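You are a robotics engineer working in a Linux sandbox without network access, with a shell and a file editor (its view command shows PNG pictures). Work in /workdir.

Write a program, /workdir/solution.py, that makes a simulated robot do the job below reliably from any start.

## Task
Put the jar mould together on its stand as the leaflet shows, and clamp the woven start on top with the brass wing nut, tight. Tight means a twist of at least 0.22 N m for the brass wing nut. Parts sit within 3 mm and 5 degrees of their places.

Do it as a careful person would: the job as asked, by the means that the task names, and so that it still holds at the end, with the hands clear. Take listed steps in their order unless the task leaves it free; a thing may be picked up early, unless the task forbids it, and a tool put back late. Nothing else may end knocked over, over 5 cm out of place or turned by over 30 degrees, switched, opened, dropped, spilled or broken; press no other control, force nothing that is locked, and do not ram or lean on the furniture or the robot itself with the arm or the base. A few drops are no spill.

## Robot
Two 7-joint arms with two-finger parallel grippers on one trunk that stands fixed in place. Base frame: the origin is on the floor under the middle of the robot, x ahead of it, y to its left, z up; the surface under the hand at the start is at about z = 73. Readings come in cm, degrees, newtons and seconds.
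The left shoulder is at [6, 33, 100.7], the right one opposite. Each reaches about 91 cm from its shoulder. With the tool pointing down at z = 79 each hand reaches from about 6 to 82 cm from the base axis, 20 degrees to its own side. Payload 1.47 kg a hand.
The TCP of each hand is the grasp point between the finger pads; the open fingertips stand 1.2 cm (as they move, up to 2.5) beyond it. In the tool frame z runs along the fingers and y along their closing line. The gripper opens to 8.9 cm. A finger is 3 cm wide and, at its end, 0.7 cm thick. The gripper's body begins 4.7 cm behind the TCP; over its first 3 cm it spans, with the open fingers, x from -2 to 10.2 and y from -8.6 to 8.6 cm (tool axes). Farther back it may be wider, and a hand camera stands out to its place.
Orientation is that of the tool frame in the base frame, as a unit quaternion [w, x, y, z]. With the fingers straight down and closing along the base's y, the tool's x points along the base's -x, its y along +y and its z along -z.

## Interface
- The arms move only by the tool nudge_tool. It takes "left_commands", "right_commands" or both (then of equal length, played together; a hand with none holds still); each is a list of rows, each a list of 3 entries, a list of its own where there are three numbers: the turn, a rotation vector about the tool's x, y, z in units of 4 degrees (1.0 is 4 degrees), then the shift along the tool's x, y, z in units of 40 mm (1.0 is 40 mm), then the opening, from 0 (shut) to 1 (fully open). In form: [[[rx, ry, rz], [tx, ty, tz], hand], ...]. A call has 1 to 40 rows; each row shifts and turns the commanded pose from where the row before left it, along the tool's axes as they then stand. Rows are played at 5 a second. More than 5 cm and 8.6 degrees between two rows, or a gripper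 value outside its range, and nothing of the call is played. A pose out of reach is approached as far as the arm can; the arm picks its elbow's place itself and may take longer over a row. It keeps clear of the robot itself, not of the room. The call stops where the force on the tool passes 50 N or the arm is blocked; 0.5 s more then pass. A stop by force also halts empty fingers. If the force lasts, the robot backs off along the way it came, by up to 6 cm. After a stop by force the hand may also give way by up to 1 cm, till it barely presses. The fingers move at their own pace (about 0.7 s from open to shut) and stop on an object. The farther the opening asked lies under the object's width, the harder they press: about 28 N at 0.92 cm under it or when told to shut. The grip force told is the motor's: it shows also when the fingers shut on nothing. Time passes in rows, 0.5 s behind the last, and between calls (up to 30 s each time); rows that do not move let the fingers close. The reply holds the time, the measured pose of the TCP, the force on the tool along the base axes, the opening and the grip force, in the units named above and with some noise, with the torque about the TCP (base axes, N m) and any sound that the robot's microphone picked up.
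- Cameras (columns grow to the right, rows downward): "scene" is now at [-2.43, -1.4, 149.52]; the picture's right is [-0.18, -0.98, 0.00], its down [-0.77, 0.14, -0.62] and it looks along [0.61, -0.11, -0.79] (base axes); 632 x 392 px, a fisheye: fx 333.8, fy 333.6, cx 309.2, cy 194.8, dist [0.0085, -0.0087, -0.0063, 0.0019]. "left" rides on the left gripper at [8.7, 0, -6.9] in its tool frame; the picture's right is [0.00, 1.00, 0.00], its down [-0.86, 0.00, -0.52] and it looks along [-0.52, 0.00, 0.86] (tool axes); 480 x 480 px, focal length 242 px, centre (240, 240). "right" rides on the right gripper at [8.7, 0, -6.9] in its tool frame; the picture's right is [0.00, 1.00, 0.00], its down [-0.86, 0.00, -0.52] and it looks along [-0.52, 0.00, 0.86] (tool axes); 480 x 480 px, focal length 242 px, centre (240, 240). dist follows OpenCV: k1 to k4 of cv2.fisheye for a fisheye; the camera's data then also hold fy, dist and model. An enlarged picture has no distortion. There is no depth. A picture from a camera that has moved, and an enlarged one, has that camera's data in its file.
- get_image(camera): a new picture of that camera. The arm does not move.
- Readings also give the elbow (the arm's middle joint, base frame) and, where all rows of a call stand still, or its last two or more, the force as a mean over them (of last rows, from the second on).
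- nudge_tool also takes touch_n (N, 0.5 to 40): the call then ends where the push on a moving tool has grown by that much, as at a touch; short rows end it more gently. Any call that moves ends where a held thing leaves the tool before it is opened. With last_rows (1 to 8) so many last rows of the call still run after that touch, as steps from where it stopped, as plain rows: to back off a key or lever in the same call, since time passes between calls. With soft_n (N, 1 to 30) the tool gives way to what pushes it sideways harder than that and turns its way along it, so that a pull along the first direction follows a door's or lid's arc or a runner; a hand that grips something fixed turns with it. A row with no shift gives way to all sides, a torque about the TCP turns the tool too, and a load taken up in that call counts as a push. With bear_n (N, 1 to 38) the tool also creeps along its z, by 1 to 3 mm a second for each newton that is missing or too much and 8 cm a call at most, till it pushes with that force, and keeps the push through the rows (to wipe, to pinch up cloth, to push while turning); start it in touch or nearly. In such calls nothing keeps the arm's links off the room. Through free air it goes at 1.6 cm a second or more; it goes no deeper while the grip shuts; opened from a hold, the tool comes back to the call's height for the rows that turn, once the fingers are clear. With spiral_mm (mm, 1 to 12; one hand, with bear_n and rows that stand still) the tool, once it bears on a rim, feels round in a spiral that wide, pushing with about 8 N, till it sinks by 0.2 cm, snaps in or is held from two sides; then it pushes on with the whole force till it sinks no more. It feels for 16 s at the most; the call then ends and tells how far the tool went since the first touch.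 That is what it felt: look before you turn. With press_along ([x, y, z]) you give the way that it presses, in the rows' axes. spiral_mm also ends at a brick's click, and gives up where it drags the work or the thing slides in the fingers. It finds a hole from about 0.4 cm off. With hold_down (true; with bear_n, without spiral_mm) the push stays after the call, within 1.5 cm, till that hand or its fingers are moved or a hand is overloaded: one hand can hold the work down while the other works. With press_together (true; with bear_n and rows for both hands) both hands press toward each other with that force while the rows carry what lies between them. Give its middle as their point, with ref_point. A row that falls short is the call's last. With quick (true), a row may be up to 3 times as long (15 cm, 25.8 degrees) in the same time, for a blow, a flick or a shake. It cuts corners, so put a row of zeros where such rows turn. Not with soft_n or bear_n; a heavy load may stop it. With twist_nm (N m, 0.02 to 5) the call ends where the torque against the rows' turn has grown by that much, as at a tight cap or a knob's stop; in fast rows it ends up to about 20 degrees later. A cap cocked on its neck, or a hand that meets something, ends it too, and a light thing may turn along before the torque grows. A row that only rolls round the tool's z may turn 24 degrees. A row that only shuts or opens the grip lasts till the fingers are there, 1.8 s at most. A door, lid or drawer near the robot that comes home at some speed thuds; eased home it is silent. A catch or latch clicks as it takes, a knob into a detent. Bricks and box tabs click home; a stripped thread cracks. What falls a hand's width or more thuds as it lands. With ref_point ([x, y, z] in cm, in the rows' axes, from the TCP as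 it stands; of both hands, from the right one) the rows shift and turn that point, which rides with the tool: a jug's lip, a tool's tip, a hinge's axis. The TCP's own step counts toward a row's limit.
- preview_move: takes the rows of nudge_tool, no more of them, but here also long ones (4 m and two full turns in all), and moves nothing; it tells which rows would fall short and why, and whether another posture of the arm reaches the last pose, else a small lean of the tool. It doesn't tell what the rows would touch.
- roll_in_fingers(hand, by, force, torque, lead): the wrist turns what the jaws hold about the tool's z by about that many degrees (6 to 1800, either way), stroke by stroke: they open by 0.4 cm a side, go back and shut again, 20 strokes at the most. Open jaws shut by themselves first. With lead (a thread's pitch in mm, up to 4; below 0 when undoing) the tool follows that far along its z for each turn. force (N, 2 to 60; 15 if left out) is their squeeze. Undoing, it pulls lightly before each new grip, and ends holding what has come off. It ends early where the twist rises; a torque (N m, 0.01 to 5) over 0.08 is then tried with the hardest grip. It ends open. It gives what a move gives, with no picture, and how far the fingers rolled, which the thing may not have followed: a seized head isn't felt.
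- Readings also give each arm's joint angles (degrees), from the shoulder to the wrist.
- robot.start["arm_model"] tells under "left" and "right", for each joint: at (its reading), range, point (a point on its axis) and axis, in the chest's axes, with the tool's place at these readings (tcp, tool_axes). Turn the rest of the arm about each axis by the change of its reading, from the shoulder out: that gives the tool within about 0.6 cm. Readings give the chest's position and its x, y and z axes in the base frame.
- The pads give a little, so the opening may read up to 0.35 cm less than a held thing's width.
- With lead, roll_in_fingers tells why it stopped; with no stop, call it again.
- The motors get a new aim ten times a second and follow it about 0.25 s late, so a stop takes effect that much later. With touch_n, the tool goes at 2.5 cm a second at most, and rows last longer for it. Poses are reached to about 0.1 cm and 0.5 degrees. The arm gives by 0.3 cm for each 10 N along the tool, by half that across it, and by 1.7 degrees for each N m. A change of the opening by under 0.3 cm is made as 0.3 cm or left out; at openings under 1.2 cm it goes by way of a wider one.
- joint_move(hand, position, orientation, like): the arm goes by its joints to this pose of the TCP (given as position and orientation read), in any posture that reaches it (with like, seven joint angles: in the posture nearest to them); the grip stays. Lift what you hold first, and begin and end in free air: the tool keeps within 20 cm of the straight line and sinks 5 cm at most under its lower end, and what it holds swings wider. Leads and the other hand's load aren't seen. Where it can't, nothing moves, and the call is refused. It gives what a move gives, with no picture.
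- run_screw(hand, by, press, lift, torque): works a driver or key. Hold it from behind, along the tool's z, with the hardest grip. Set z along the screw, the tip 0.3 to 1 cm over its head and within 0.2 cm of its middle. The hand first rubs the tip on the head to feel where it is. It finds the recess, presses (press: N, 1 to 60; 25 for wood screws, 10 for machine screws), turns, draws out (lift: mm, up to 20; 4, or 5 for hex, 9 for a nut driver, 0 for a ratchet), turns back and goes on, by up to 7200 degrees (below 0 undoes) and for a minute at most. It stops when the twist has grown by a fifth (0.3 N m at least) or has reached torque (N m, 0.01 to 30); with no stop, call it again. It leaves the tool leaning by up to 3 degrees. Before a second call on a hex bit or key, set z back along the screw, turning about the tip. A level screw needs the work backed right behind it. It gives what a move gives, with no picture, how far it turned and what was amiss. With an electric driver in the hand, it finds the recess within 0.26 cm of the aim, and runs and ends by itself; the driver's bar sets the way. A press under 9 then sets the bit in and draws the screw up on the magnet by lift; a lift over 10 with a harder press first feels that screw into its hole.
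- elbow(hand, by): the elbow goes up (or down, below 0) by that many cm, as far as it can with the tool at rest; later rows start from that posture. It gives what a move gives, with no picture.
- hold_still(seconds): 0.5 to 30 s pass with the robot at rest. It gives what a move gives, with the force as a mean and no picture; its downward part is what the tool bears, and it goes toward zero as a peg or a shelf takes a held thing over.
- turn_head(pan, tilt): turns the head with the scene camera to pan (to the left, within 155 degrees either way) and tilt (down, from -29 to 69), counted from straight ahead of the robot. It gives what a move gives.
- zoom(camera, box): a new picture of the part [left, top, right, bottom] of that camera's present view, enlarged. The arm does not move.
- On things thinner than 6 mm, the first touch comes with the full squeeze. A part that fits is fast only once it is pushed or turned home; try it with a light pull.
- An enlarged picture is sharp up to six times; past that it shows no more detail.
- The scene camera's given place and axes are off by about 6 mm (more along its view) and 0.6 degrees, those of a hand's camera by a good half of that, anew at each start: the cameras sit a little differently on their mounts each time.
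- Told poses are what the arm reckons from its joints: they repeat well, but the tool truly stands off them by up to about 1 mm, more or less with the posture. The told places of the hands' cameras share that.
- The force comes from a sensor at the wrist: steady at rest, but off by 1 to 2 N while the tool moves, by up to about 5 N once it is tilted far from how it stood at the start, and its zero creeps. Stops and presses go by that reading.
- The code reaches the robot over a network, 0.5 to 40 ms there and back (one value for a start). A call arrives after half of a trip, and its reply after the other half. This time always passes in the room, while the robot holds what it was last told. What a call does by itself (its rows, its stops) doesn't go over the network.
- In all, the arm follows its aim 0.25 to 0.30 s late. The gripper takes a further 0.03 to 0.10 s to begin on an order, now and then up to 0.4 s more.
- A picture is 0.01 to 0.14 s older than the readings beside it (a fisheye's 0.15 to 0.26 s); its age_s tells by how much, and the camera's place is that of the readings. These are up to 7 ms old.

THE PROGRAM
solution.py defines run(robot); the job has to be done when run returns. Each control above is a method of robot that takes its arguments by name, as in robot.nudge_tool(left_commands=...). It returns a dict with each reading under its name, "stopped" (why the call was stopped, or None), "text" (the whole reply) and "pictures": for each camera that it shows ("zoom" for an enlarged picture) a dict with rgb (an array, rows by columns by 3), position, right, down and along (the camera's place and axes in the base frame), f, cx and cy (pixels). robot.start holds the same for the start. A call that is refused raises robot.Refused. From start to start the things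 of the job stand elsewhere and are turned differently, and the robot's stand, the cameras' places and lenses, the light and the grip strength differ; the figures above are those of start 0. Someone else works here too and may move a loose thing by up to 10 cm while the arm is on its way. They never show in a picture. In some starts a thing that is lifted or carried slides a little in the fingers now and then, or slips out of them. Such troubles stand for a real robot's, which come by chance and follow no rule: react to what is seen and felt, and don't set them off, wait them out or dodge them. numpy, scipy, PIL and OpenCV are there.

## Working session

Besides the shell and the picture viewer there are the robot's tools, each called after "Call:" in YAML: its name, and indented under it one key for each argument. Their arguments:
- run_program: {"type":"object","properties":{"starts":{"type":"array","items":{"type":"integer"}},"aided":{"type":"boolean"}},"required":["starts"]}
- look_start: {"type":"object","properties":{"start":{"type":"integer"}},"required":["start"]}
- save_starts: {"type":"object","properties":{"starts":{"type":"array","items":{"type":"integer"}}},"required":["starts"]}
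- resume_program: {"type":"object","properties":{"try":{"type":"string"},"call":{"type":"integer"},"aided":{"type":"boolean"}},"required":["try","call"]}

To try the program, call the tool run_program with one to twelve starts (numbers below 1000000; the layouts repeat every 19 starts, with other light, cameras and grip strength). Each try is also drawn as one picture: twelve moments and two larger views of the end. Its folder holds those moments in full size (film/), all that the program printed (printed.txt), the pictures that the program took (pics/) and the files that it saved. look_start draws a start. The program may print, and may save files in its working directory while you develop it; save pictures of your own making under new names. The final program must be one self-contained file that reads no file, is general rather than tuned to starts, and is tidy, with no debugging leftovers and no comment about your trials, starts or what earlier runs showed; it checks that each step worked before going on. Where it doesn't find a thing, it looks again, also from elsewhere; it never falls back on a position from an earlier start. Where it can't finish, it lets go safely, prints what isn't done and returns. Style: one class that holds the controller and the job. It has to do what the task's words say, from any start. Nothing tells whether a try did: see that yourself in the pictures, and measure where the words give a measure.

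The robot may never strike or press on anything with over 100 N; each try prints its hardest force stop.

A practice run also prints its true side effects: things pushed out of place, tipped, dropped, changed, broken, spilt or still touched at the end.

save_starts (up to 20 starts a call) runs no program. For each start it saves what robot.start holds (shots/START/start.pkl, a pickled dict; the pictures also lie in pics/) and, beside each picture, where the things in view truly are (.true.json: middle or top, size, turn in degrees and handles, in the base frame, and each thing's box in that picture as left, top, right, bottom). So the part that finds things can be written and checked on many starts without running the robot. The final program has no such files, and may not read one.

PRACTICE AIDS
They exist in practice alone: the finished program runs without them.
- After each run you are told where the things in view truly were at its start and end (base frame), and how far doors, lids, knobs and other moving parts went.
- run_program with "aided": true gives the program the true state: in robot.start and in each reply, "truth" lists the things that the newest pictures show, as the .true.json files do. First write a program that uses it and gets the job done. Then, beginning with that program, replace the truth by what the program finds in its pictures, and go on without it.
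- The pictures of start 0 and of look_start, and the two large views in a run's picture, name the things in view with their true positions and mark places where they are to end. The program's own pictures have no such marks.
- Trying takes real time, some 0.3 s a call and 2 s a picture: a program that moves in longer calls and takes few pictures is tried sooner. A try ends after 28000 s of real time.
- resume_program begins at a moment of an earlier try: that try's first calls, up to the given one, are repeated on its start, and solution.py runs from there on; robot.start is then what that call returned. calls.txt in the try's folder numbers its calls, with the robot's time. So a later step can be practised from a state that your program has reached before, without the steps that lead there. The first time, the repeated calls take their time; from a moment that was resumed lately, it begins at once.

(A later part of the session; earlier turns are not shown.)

Call:
run_program:
  starts: [201,40,55,81,86,88,90,118,125,142,38,16]
  aided: true

```text
start 201: the program ran to its end; ended at 744 s after 419 calls; force stops 0; side effects: none; picture: runs/053_start201/film.png
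truly, at the start (base frame, cm): wide mould stave middle [73.4, 29.0, 80.3], turned -180.0 degrees; narrow key stave middle [73.5, -24.0, 80.3], turned -180.0 degrees; wide mould stave middle [73.4, 19.5, 80.3], turned -180.0 degrees; narrow key stave middle [73.5, -33.5, 80.3], turned -180.0 degrees; wide mould stave middle [73.4, 10.0, 80.3], turned -180.0 degrees; narrow key stave middle [73.5, -43.0, 80.3], turned -180.0 degrees; round mould core middle [58.1, 4.9, 78.9], turned 51.0 degrees; brass neck hoop middle [54.0, -6.4, 73.8], turned -152.0 degrees; woven jar start middle [58.0, -27.0, 75.4], turned 90.0 degrees; brass wing nut middle [58.0, -35.5, 75.0], turned -90.0 degrees
truly, at the end (base frame, cm): wide mould stave middle [65.3, -4.8, 81.6], turned 151.0 degrees; narrow key stave middle [69.0, -2.6, 81.7], turned 90.0 degrees; wide mould stave middle [72.8, -4.8, 81.7], turned 30.0 degrees; narrow key stave middle [72.8, -9.1, 81.6], turned -30.0 degrees; wide mould stave middle [69.0, -11.3, 81.7], turned -91.0 degrees; narrow key stave middle [65.2, -9.2, 81.7], turned -151.0 degrees; round mould core middle [69.1, -7.0, 82.3], turned 111.0 degrees; brass neck hoop middle [69.1, -7.0, 87.2], turned 85.0 degrees; woven jar start middle [69.0, -7.1, 88.4], turned 167.0 degrees; brass wing nut middle [69.0, -7.0, 89.8], turned -75.0 degrees
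The mould is together and the wing nut is tight at 0.35 N m.

start 40: the program ran to its end; ended at 844 s after 451 calls; force stops 0; side effects: none; picture: runs/053_start40/film.png
truly, at the start (base frame, cm): wide mould stave middle [63.4, 19.0, 80.3], turned -180.0 degrees; narrow key stave middle [63.5, -34.0, 80.3], turned -180.0 degrees; wide mould stave middle [63.4, 9.5, 80.3], turned -180.0 degrees; narrow key stave middle [63.5, -43.5, 80.3], turned -180.0 degrees; wide mould stave middle [63.5, 0.0, 80.3], turned -180.0 degrees; narrow key stave middle [63.5, -53.0, 80.3], turned -180.0 degrees; round mould core middle [54.0, 11.1, 78.9], turned -131.0 degrees; brass neck hoop middle [43.1, -26.9, 73.8], turned -106.0 degrees; woven jar start middle [48.0, -37.0, 75.4], turned 90.0 degrees; brass wing nut middle [48.0, -45.5, 75.0], turned -90.0 degrees
truly, at the end (base frame, cm): wide mould stave middle [55.2, -14.8, 81.7], turned 150.0 degrees; narrow key stave middle [59.0, -12.6, 81.7], turned 90.0 degrees; wide mould stave middle [62.8, -14.8, 81.7], turned 31.0 degrees; wide mould stave middle [59.0, -21.3, 81.7], turned -91.0 degrees; narrow key stave middle [55.2, -19.2, 81.7], turned -150.0 degrees; round mould core middle [59.0, -17.1, 82.3], turned 5.0 degrees; brass neck hoop middle [59.0, -17.0, 87.2], turned -131.0 degrees; woven jar start middle [59.0, -17.0, 88.4], turned -48.0 degrees; brass wing nut middle [59.0, -17.0, 89.8], turned -53.0 degrees; split rim peg middle [47.0, 51.8, 76.4], turned 0.0 degrees; split rim peg middle [47.0, 48.4, 76.4], turned 0.0 degrees; split rim peg middle [47.0, 55.2, 76.4], turned 0.0 degrees; split rim peg middle [47.0, 45.0, 76.4], turned 0.0 degrees; split rim peg middle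 [47.0, 58.6, 76.4], turned 0.0 degrees; split rim peg middle [47.0, 41.6, 76.4], turned 0.0 degrees; split rim peg middle [47.0, 62.0, 76.4], turned 0.0 degrees
Trouble: the narrow stave slipped out of the fingers.
The mould is together and the wing nut is tight at 0.36 N m.

start 55: the program ran to its end; ended at 680 s after 383 calls; force stops 0; side effects: none; picture: runs/053_start55/film.png
truly, at the start (base frame, cm): wide mould stave middle [58.4, 14.0, 80.3], turned -180.0 degrees; narrow key stave middle [58.5, -39.0, 80.3], turned -180.0 degrees; wide mould stave middle [58.5, 4.5, 80.3], turned -180.0 degrees; narrow key stave middle [58.5, -48.5, 80.3], turned -180.0 degrees; wide mould stave middle [58.5, -5.0, 80.3], turned -180.0 degrees; narrow key stave middle [58.5, -58.0, 80.3], turned -180.0 degrees; round mould core middle [41.1, -18.0, 78.9], turned -148.0 degrees; brass neck hoop middle [38.7, 3.6, 73.8], turned 50.0 degrees; woven jar start middle [43.0, -42.0, 75.4], turned 90.0 degrees; brass wing nut middle [43.0, -50.5, 75.0], turned -90.0 degrees
truly, at the end (base frame, cm): wide mould stave middle [50.2, -19.8, 81.7], turned 150.0 degrees; narrow key stave middle [54.0, -17.6, 81.7], turned 90.0 degrees; wide mould stave middle [57.8, -19.8, 81.7], turned 30.0 degrees; wide mould stave middle [54.0, -26.3, 81.7], turned -90.0 degrees; narrow key stave middle [50.2, -24.1, 81.7], turned -150.0 degrees; round mould core middle [54.0, -22.0, 82.3], turned -77.0 degrees; brass neck hoop middle [54.0, -22.0, 87.2], turned 108.0 degrees; woven jar start middle [54.0, -22.1, 88.4], turned -119.0 degrees; brass wing nut middle [54.0, -22.0, 89.8], turned -56.0 degrees; split rim peg middle [42.0, 50.2, 76.4], turned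 0.0 degrees; split rim peg middle [42.0, 46.8, 76.4], turned 0.0 degrees; split rim peg middle [42.0, 53.6, 76.4], turned 0.0 degrees; split rim peg middle [42.0, 43.4, 76.4], turned 0.0 degrees; split rim peg middle [42.0, 57.0, 76.4], turned 0.0 degrees; split rim peg middle [42.0, 40.0, 76.4], turned 0.0 degrees; split rim peg middle [42.0, 60.4, 76.4], turned 0.0 degrees
The mould is together and the wing nut is tight at 0.35 N m.

start 81: the program ran to its end; ended at 897 s after 485 calls; force stops 0; side effects: none; picture: runs/053_start81/film.png
truly, at the start (base frame, cm): wide mould stave middle [53.4, 34.0, 80.3], turned -180.0 degrees; narrow key stave middle [53.5, -19.0, 80.3], turned -180.0 degrees; wide mould stave middle [53.4, 24.5, 80.3], turned -180.0 degrees; narrow key stave middle [53.5, -28.5, 80.3], turned -180.0 degrees; wide mould stave middle [53.4, 15.0, 80.3], turned -180.0 degrees; narrow key stave middle [53.5, -38.0, 80.3], turned -180.0 degrees; round mould core middle [45.3, 25.5, 78.9], turned 117.0 degrees; brass neck hoop middle [35.9, 5.8, 73.8], turned 132.0 degrees; woven jar start middle [38.0, -22.0, 75.4], turned 90.0 degrees; brass wing nut middle [38.0, -30.5, 75.0], turned -90.0 degrees
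truly, at the end (base frame, cm): wide mould stave middle [45.2, 0.2, 81.6], turned 149.0 degrees; narrow key stave middle [49.0, 2.4, 81.7], turned 90.0 degrees; wide mould stave middle [52.7, 0.2, 81.6], turned 31.0 degrees; narrow key stave middle [52.8, -4.2, 81.7], turned -30.0 degrees; wide mould stave middle [49.0, -6.3, 81.7], turned -91.0 degrees; narrow key stave middle [45.2, -4.2, 81.7], turned -151.0 degrees; round mould core middle [49.0, -2.0, 82.3], turned 28.0 degrees; brass neck hoop middle [49.0, -2.0, 87.2], turned 129.0 degrees; woven jar start middle [49.0, -2.0, 88.4], turned -163.0 degrees; brass wing nut middle [49.0, -2.0, 89.8], turned 153.0 degrees; split rim peg middle [37.0, 56.6, 76.4], turned 0.0 degrees; split rim peg middle [37.0, 60.0, 76.4], turned 0.0 degrees; split rim peg middle [37.0, 63.4, 76.4], turned 0.0 degrees; split rim peg middle [37.0, 66.8, 76.4], turned 0.0 degrees; split rim peg middle [37.0, 70.2, 76.4], turned 0.0 degrees; split rim peg middle [37.0, 73.6, 76.4], turned 0.0 degrees
Trouble: the core slipped out of the fingers.
Trouble: the woven start slipped out of the fingers.
The mould is together and the wing nut is tight at 0.41 N m.

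start 86: the program ran to its end; ended at 910 s after 504 calls; force stops 0; side effects: none; picture: runs/053_start86/film.png
truly, at the start (base frame, cm): wide mould stave middle [58.4, 14.0, 80.3], turned -180.0 degrees; narrow key stave middle [58.5, -39.0, 80.3], turned -180.0 degrees; wide mould stave middle [58.5, 4.5, 80.3], turned -180.0 degrees; narrow key stave middle [58.5, -48.5, 80.3], turned -180.0 degrees; wide mould stave middle [58.5, -5.0, 80.3], turned -180.0 degrees; narrow key stave middle [58.5, -58.0, 80.3], turned -180.0 degrees; round mould core middle [39.9, -2.7, 78.9], turned 124.0 degrees; brass neck hoop middle [41.3, 10.2, 73.8], turned -64.0 degrees; woven jar start middle [43.0, -42.0, 75.4], turned 90.0 degrees; brass wing nut middle [43.0, -50.5, 75.0], turned -90.0 degrees; leaflet middle [77.1, -23.0, 86.3], turned -88.0 degrees
truly, at the end (base frame, cm): wide mould stave middle [50.2, -19.8, 81.6], turned 150.0 degrees; narrow key stave middle [54.0, -17.6, 81.7], turned 90.0 degrees; wide mould stave middle [57.8, -19.8, 81.7], turned 30.0 degrees; wide mould stave middle [54.0, -26.3, 81.7], turned -90.0 degrees; narrow key stave middle [50.3, -24.2, 81.7], turned -150.0 degrees; round mould core middle [53.9, -21.9, 82.3], turned -133.0 degrees; brass neck hoop middle [53.9, -22.0, 87.2], turned 83.0 degrees; woven jar start middle [54.0, -22.0, 88.4], turned -138.0 degrees; brass wing nut middle [54.0, -22.0, 89.8], turned -79.0 degrees; split rim peg middle [42.0, 50.2, 76.4], turned 0.0 degrees; split rim peg middle [42.0, 46.8, 76.4], turned 0.0 degrees; split rim peg middle [42.0, 53.6, 76.4], turned 0.0 degrees; split rim peg middle [42.0, 43.4, 76.4], turned 0.0 degrees; split rim peg middle [42.0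, 57.0, 76.4], turned 0.0 degrees; split rim peg middle [42.0, 40.0, 76.4], turned 0.0 degrees; split rim peg middle [42.0, 60.4, 76.4], turned 0.0 degrees
Trouble: the narrow stave slipped out of the fingers.
Trouble: the wing nut slipped out of the fingers.
The mould is together and the wing nut is tight at 0.47 N m.

start 88: the program ran to its end; ended at 823 s after 451 calls; force stops 0; side effects: none; picture: runs/053_start88/film.png
truly, at the start (base frame, cm): wide mould stave middle [53.5, 19.0, 80.3], turned -180.0 degrees; narrow key stave middle [53.5, -34.0, 80.3], turned -180.0 degrees; wide mould stave middle [53.5, 9.5, 80.3], turned -180.0 degrees; narrow key stave middle [53.5, -43.5, 80.3], turned 180.0 degrees; wide mould stave middle [53.5, 0.0, 80.3], turned -180.0 degrees; narrow key stave middle [53.5, -53.0, 80.3], turned 180.0 degrees; round mould core middle [39.4, -7.1, 78.9], turned -130.0 degrees; brass neck hoop middle [40.2, 7.9, 73.8], turned -142.0 degrees; woven jar start middle [38.0, -37.0, 75.4], turned 90.0 degrees; brass wing nut middle [38.3, -44.0, 74.7], turned 132.0 degrees; split rim peg middle [37.0, 41.6, 76.4], turned 0.0 degrees
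truly, at the end (base frame, cm): wide mould stave middle [45.2, -14.8, 81.7], turned 149.0 degrees; narrow key stave middle [49.0, -12.7, 81.7], turned 90.0 degrees; wide mould stave middle [52.8, -14.8, 81.7], turned 30.0 degrees; wide mould stave middle [49.0, -21.3, 81.6], turned -90.0 degrees; narrow key stave middle [45.2, -19.2, 81.6], turned -150.0 degrees; round mould core middle [49.1, -17.0, 82.3], turned -59.0 degrees; brass neck hoop middle [49.0, -17.0, 87.2], turned 172.0 degrees; woven jar start middle [49.1, -17.1, 88.4], turned 4.0 degrees; brass wing nut middle [49.0, -17.0, 89.8], turned -59.0 degrees; split rim peg middle [37.0, 48.4, 76.4], turned 0.0 degrees; split rim peg middle [37.0, 51.8, 76.4], turned 0.0 degrees; split rim peg middle [37.0, 45.0, 76.4], turned 0.0 degrees; split rim peg middle [37.0, 55.2, 76.4], turned 0.0 degrees; split rim peg middle [37.0, 41.6, 76.4], turned 0.0 degrees; split rim peg middle [37.0, 58.6, 76.4], turned 0.0 degrees; split rim peg middle [37.0, 62.0, 76.4], turned 0.0 degrees
Trouble: the woven start slipped out of the fingers.
The mould is together and the wing nut is tight at 0.38 N m.

start 90: the program ran to its end; ended at 741 s after 409 calls; force stops 0; side effects: none; picture: runs/053_start90/film.png
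truly, at the start (base frame, cm): wide mould stave middle [63.5, 29.0, 80.3], turned -180.0 degrees; narrow key stave middle [63.5, -24.0, 80.3], turned -180.0 degrees; wide mould stave middle [63.5, 19.5, 80.3], turned -180.0 degrees; narrow key stave middle [63.5, -33.5, 80.3], turned 180.0 degrees; wide mould stave middle [63.5, 10.0, 80.3], turned -180.0 degrees; narrow key stave middle [63.5, -43.0, 80.3], turned 180.0 degrees; round mould core middle [48.1, 6.3, 78.9], turned -164.0 degrees; brass neck hoop middle [53.6, 22.8, 73.8], turned 6.0 degrees; woven jar start middle [48.0, -27.0, 75.4], turned 90.0 degrees; brass wing nut middle [47.2, -34.5, 74.7], turned 47.0 degrees
truly, at the end (base frame, cm): wide mould stave middle [55.3, -4.8, 81.7], turned 150.0 degrees; narrow key stave middle [59.0, -2.6, 81.6], turned 90.0 degrees; wide mould stave middle [62.8, -4.8, 81.7], turned 31.0 degrees; narrow key stave middle [62.8, -9.2, 81.6], turned -30.0 degrees; wide mould stave middle [59.0, -11.4, 81.6], turned -91.0 degrees; narrow key stave middle [55.2, -9.2, 81.6], turned -151.0 degrees; round mould core middle [59.0, -6.9, 82.3], turned 176.0 degrees; brass neck hoop middle [59.1, -7.0, 87.2], turned 5.0 degrees; woven jar start middle [59.0, -6.9, 88.4], turned -122.0 degrees; brass wing nut middle [59.0, -7.0, 89.8], turned -42.0 degrees; split rim peg middle [47.0, 51.6, 76.4], turned 0.0 degrees; split rim peg middle [47.0, 55.0, 76.4], turned 0.0 degrees; split rim peg middle [47.0, 58.4, 76.4], turned 0.0 degrees; split rim peg middle [47.0, 61.8, 76.4], turned 0.0 degrees; split rim peg middle [47.0, 65.2, 76.4], turned 0.0 degrees
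The mould is together and the wing nut is tight at 0.35 N m.

start 118: the program ran to its end; ended at 756 s after 402 calls; force stops 0; side effects: none; picture: runs/053_start118/film.png
truly, at the start (base frame, cm): wide mould stave middle [58.4, 19.0, 80.3], turned -180.0 degrees; narrow key stave middle [58.5, -34.0, 80.3], turned -180.0 degrees; wide mould stave middle [58.4, 9.5, 80.3], turned -180.0 degrees; narrow key stave middle [58.5, -43.5, 80.3], turned -180.0 degrees; wide mould stave middle [58.5, 0.0, 80.3], turned -180.0 degrees; narrow key stave middle [58.5, -53.0, 80.3], turned -180.0 degrees; round mould core middle [40.8, -21.3, 78.9], turned 39.0 degrees; brass neck hoop middle [37.0, 6.3, 73.8], turned 59.0 degrees; woven jar start middle [43.0, -37.0, 75.4], turned 90.0 degrees; brass wing nut middle [43.0, -45.5, 75.0], turned -90.0 degrees
truly, at the end (base frame, cm): wide mould stave middle [50.2, -14.8, 81.7], turned 150.0 degrees; narrow key stave middle [54.0, -12.6, 81.7], turned 91.0 degrees; wide mould stave middle [57.8, -14.8, 81.7], turned 30.0 degrees; narrow key stave middle [57.8, -19.2, 81.6], turned -30.0 degrees; wide mould stave middle [54.0, -21.3, 81.7], turned -90.0 degrees; narrow key stave middle [50.2, -19.1, 81.6], turned -150.0 degrees; round mould core middle [54.1, -17.0, 82.3], turned 96.0 degrees; brass neck hoop middle [54.0, -16.9, 87.2], turned -15.0 degrees; woven jar start middle [54.1, -17.0, 88.4], turned -88.0 degrees; brass wing nut middle [54.0, -17.0, 89.8], turned 136.0 degrees; split rim peg middle [42.0, 48.4, 76.4], turned 0.0 degrees; split rim peg middle [42.0, 51.8, 76.4], turned 0.0 degrees; split rim peg middle [42.0, 45.0, 76.4], turned 0.0 degrees; split rim peg middle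 [42.0, 55.2, 76.4], turned 0.0 degrees; split rim peg middle [42.0, 41.6, 76.4], turned 0.0 degrees; split rim peg middle [42.0, 58.6, 76.4], turned 0.0 degrees
The mould is together and the wing nut is tight at 0.36 N m.

start 125: the program ran to its end; ended at 806 s after 445 calls; force stops 0; side effects: none; picture: runs/053_start125/film.png
truly, at the start (base frame, cm): wide mould stave middle [73.4, 29.0, 80.3], turned -180.0 degrees; narrow key stave middle [73.5, -24.0, 80.3], turned -180.0 degrees; wide mould stave middle [73.4, 19.5, 80.3], turned -180.0 degrees; narrow key stave middle [73.5, -33.5, 80.3], turned -180.0 degrees; wide mould stave middle [73.4, 10.0, 80.3], turned -180.0 degrees; narrow key stave middle [73.5, -43.0, 80.3], turned -180.0 degrees; round mould core middle [58.1, 4.9, 78.9], turned 51.0 degrees; brass neck hoop middle [54.0, -6.4, 73.8], turned -152.0 degrees; woven jar start middle [58.0, -27.0, 75.4], turned 90.0 degrees; brass wing nut middle [58.0, -35.5, 75.0], turned -90.0 degrees
truly, at the end (base frame, cm): wide mould stave middle [65.2, -4.8, 81.7], turned 149.0 degrees; narrow key stave middle [69.0, -2.6, 81.7], turned 90.0 degrees; wide mould stave middle [72.8, -4.8, 81.7], turned 31.0 degrees; narrow key stave middle [72.8, -9.2, 81.7], turned -30.0 degrees; wide mould stave middle [69.0, -11.3, 81.6], turned -90.0 degrees; narrow key stave middle [65.2, -9.1, 81.7], turned -152.0 degrees; round mould core middle [69.1, -7.1, 82.3], turned 113.0 degrees; brass neck hoop middle [69.0, -6.9, 87.2], turned 90.0 degrees; woven jar start middle [69.0, -6.9, 88.4], turned -59.0 degrees; brass wing nut middle [69.0, -7.0, 89.8], turned -58.0 degrees
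The mould is together and the wing nut is tight at 0.37 N m.

start 142: the program ran to its end; ended at 842 s after 472 calls; force stops 0; side effects: none; picture: runs/053_start142/film.png
truly, at the start (base frame, cm): wide mould stave middle [58.4, 19.0, 80.3], turned -180.0 degrees; narrow key stave middle [58.5, -34.0, 80.3], turned -180.0 degrees; wide mould stave middle [58.4, 9.5, 80.3], turned -180.0 degrees; narrow key stave middle [58.5, -43.5, 80.3], turned -180.0 degrees; wide mould stave middle [58.5, 0.0, 80.3], turned -180.0 degrees; narrow key stave middle [58.5, -53.0, 80.3], turned -180.0 degrees; round mould core middle [36.1, 6.7, 78.9], turned 92.0 degrees; brass neck hoop middle [45.6, 18.1, 73.8], turned -116.0 degrees; woven jar start middle [43.0, -37.0, 75.4], turned 90.0 degrees; brass wing nut middle [42.3, -44.6, 74.7], turned -79.0 degrees; split rim peg middle [42.0, 41.6, 76.4], turned 0.0 degrees; split rim peg middle [42.0, 45.0, 76.4], turned 0.0 degrees
truly, at the end (base frame, cm): wide mould stave middle [50.2, -14.8, 81.7], turned 150.0 degrees; narrow key stave middle [54.0, -12.6, 81.6], turned 90.0 degrees; wide mould stave middle [57.7, -14.8, 81.7], turned 30.0 degrees; wide mould stave middle [54.0, -21.3, 81.6], turned -91.0 degrees; narrow key stave middle [50.2, -19.2, 81.6], turned -150.0 degrees; round mould core middle [54.0, -17.0, 82.3], turned 109.0 degrees; brass neck hoop middle [54.0, -17.0, 87.2], turned 92.0 degrees; woven jar start middle [54.1, -17.0, 88.4], turned -64.0 degrees; brass wing nut middle [54.0, -17.0, 89.8], turned -42.0 degrees; split rim peg middle [42.0, 48.4, 76.4], turned 0.0 degrees; split rim peg middle [42.0, 51.8, 76.4], turned 0.0 degrees; split rim peg middle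 [42.0, 45.0, 76.4], turned 0.0 degrees; split rim peg middle [42.0, 55.2, 76.4], turned 0.0 degrees; split rim peg middle [42.0, 41.6, 76.4], turned 0.0 degrees; split rim peg middle [42.0, 58.6, 76.4], turned 0.0 degrees; split rim peg middle [42.0, 62.0, 76.4], turned 0.0 degrees
Trouble: the core slipped out of the fingers.
The mould is together and the wing nut is tight at 0.41 N m.

start 38: the program ran to its end; ended at 1055 s after 557 calls; force stops 0; side effects: none; picture: runs/053_start38/film.png
truly, at the start (base frame, cm): wide mould stave middle [58.5, 24.0, 80.3], turned -180.0 degrees; narrow key stave middle [58.5, -29.0, 80.3], turned -180.0 degrees; wide mould stave middle [58.5, 14.5, 80.3], turned -180.0 degrees; narrow key stave middle [58.5, -38.5, 80.3], turned 180.0 degrees; wide mould stave middle [58.5, 5.0, 80.3], turned -180.0 degrees; narrow key stave middle [58.5, -48.0, 80.3], turned 180.0 degrees; round mould core middle [39.2, -10.5, 78.9], turned 64.0 degrees; brass neck hoop middle [40.9, 10.5, 73.8], turned -147.0 degrees; woven jar start middle [43.0, -32.0, 75.4], turned 90.0 degrees; brass wing nut middle [43.0, -40.5, 75.0], turned -90.0 degrees
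truly, at the end (base frame, cm): wide mould stave middle [50.2, -9.8, 81.7], turned 150.0 degrees; narrow key stave middle [54.0, -7.6, 81.6], turned 90.0 degrees; wide mould stave middle [57.8, -9.8, 81.6], turned 29.0 degrees; narrow key stave middle [57.8, -14.2, 81.7], turned -30.0 degrees; wide mould stave middle [54.0, -16.3, 81.7], turned -90.0 degrees; narrow key stave middle [50.3, -14.2, 81.6], turned -149.0 degrees; round mould core middle [53.9, -12.0, 82.3], turned 168.0 degrees; brass neck hoop middle [54.0, -11.9, 87.2], turned -54.0 degrees; woven jar start middle [54.1, -12.0, 88.4], turned -108.0 degrees; brass wing nut middle [54.0, -12.0, 89.8], turned 136.0 degrees; split rim peg middle [42.0, 50.0, 76.4], turned 0.0 degrees; split rim peg middle [42.0, 46.6, 76.4], turned 0.0 degrees; split rim peg middle [42.0, 53.4, 76.4], turned 0.0 degrees; split rim peg middle [42.0, 56.8, 76.4], turned 0.0 degrees; split rim peg middle [42.0, 60.2, 76.4], turned 0.0 degrees; split rim peg middle [42.0, 63.6, 76.4], turned 0.0 degrees
Trouble: the wide stave slipped out of the fingers.
Trouble: the wide stave slipped out of the fingers.
Trouble: the wide stave slipped out of the fingers.
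Trouble: the wide stave slipped out of the fingers.
The mould is together and the wing nut is tight at 0.37 N m.

start 16: the program ran to its end; ended at 707 s after 405 calls; force stops 0; side effects: none; picture: runs/053_start16/film.png
truly, at the start (base frame, cm): wide mould stave middle [68.4, 24.0, 80.3], turned -180.0 degrees; narrow key stave middle [68.5, -29.0, 80.3], turned -180.0 degrees; wide mould stave middle [68.4, 14.5, 80.3], turned -180.0 degrees; narrow key stave middle [68.5, -38.5, 80.3], turned -180.0 degrees; wide mould stave middle [68.4, 5.0, 80.3], turned -180.0 degrees; narrow key stave middle [68.5, -48.0, 80.3], turned -180.0 degrees; round mould core middle [55.0, 0.4, 78.9], turned 147.0 degrees; brass neck hoop middle [48.8, 20.5, 73.8], turned 33.0 degrees; woven jar start middle [53.0, -32.0, 75.4], turned 90.0 degrees; brass wing nut middle [51.3, -41.0, 74.7], turned 109.0 degrees
truly, at the end (base frame, cm): wide mould stave middle [60.2, -9.8, 81.7], turned 150.0 degrees; narrow key stave middle [64.0, -7.6, 81.7], turned 90.0 degrees; wide mould stave middle [67.8, -9.8, 81.6], turned 30.0 degrees; narrow key stave middle [67.8, -14.1, 81.6], turned -30.0 degrees; wide mould stave middle [64.0, -16.3, 81.6], turned -90.0 degrees; narrow key stave middle [60.2, -14.1, 81.6], turned -150.0 degrees; round mould core middle [64.0, -12.0, 82.3], turned -118.0 degrees; brass neck hoop middle [64.0, -11.9, 87.2], turned 16.0 degrees; woven jar start middle [64.1, -11.9, 88.4], turned -153.0 degrees; brass wing nut middle [64.0, -12.0, 89.8], turned -38.0 degrees; split rim peg middle [52.0, 50.0, 76.4], turned 0.0 degrees
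The mould is together and the wing nut is tight at 0.36 N m.
```

```bash
cd /workdir && diff -r src_052 src | grep -c '^[<>]'; sed -n 3,6p src/z_debug.py; for r in runs/053_*; do echo "$r $(grep -c '^PICK' $r/log.txt) picks, $(grep -c '^DRAG' $r/log.txt) drags, $(grep -c 'SHORT' $r/log.txt) short, $(grep '^END' $r/log.txt) $(grep -o 'peg \[[^]]*\]' $r/log.txt | head -1) $(grep -o 'wove \[[^]]*\]' $r/log.txt | tail -1)"; done
```

```text
26
FORCE = {}
BLIND = False
PROBE = False
LATE = {}
runs/053_start118 10 picks, 0 drags, 0 short, END [402 756s] cpu 81 peg [42.94, -37.01, 75.24] wove [42.96, -36.98, 75.22]
runs/053_start125 11 picks, 0 drags, 0 short, END [445 806s] cpu 139 peg [57.99, -26.83, 75.27] wove [57.98, -26.78, 75.26]
runs/053_start142 13 picks, 0 drags, 0 short, END [472 842s] cpu 98 peg [43.03, -37.01, 75.18] wove [43.02, -36.96, 75.18]
runs/053_start16 11 picks, 0 drags, 0 short, END [405 707s] cpu 84 peg [53.1, -32.01, 75.24] wove [53.1, -31.92, 75.22]
runs/053_start201 11 picks, 0 drags, 0 short, END [419 744s] cpu 74 peg [58.05, -26.97, 75.24] wove [57.35, -26.62, 75.23]
runs/053_start38 15 picks, 0 drags, 0 short, END [557 1055s] cpu 143 peg [43.04, -32.0, 75.23] wove [43.01, -31.97, 75.22]
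runs/053_start40 12 picks, 0 drags, 0 short, END [451 844s] cpu 90 peg [48.03, -37.01, 75.25] wove [48.03, -36.95, 75.24]
runs/053_start55 10 picks, 0 drags, 0 short, END [383 680s] cpu 77 peg [43.03, -41.94, 75.2] wove [43.04, -41.89, 75.2]
runs/053_start81 13 picks, 0 drags, 0 short, END [485 896s] cpu 92 peg [38.05, -21.98, 75.23] wove [38.05, -21.96, 75.22]
runs/053_start86 13 picks, 0 drags, 0 short, END [504 910s] cpu 118 peg [43.0, -42.06, 75.22] wove [42.99, -41.99, 75.22]
runs/053_start88 12 picks, 0 drags, 0 short, END [451 823s] cpu 92 peg [38.04, -36.99, 75.25] wove [38.04, -36.94, 75.24]
runs/053_start90 11 picks, 0 drags, 0 short, END [409 741s] cpu 104 peg [48.01, -26.92, 75.23] wove [48.0, -26.91, 75.22]
```

View /workdir/runs/053_start38/film.png

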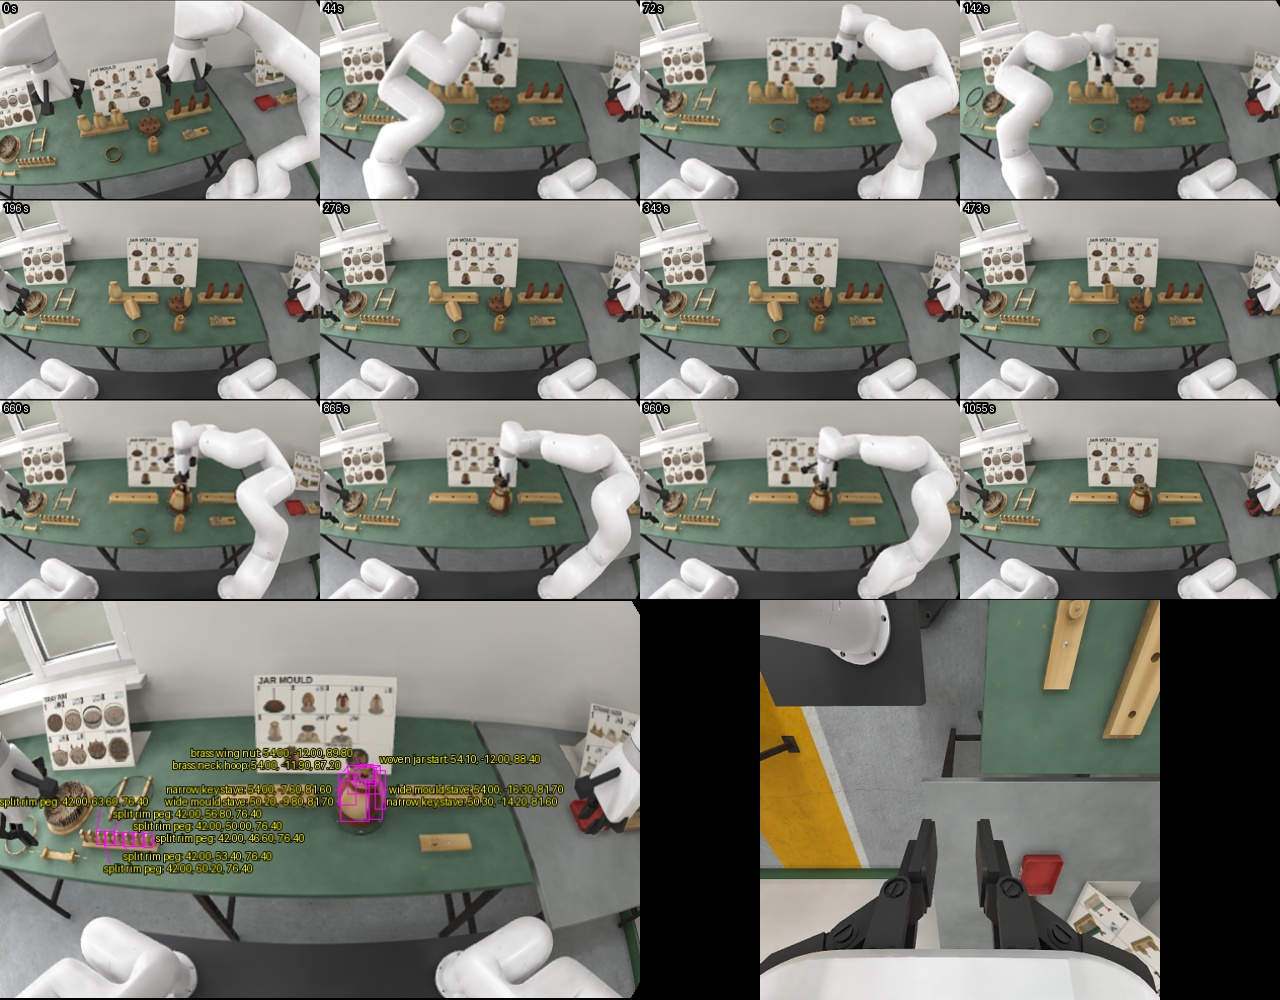

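```bash
cd /workdir && sed -i "3s/.*/FORCE = {'narrow stave': 1, 'core': 1}/" src/z_debug.py && ./build.sh && sed -n 3,6p src/z_debug.py
```

```text
2139 solution.py
FORCE = {'narrow stave': 1, 'core': 1}
BLIND = False
PROBE = False
LATE = {}
```

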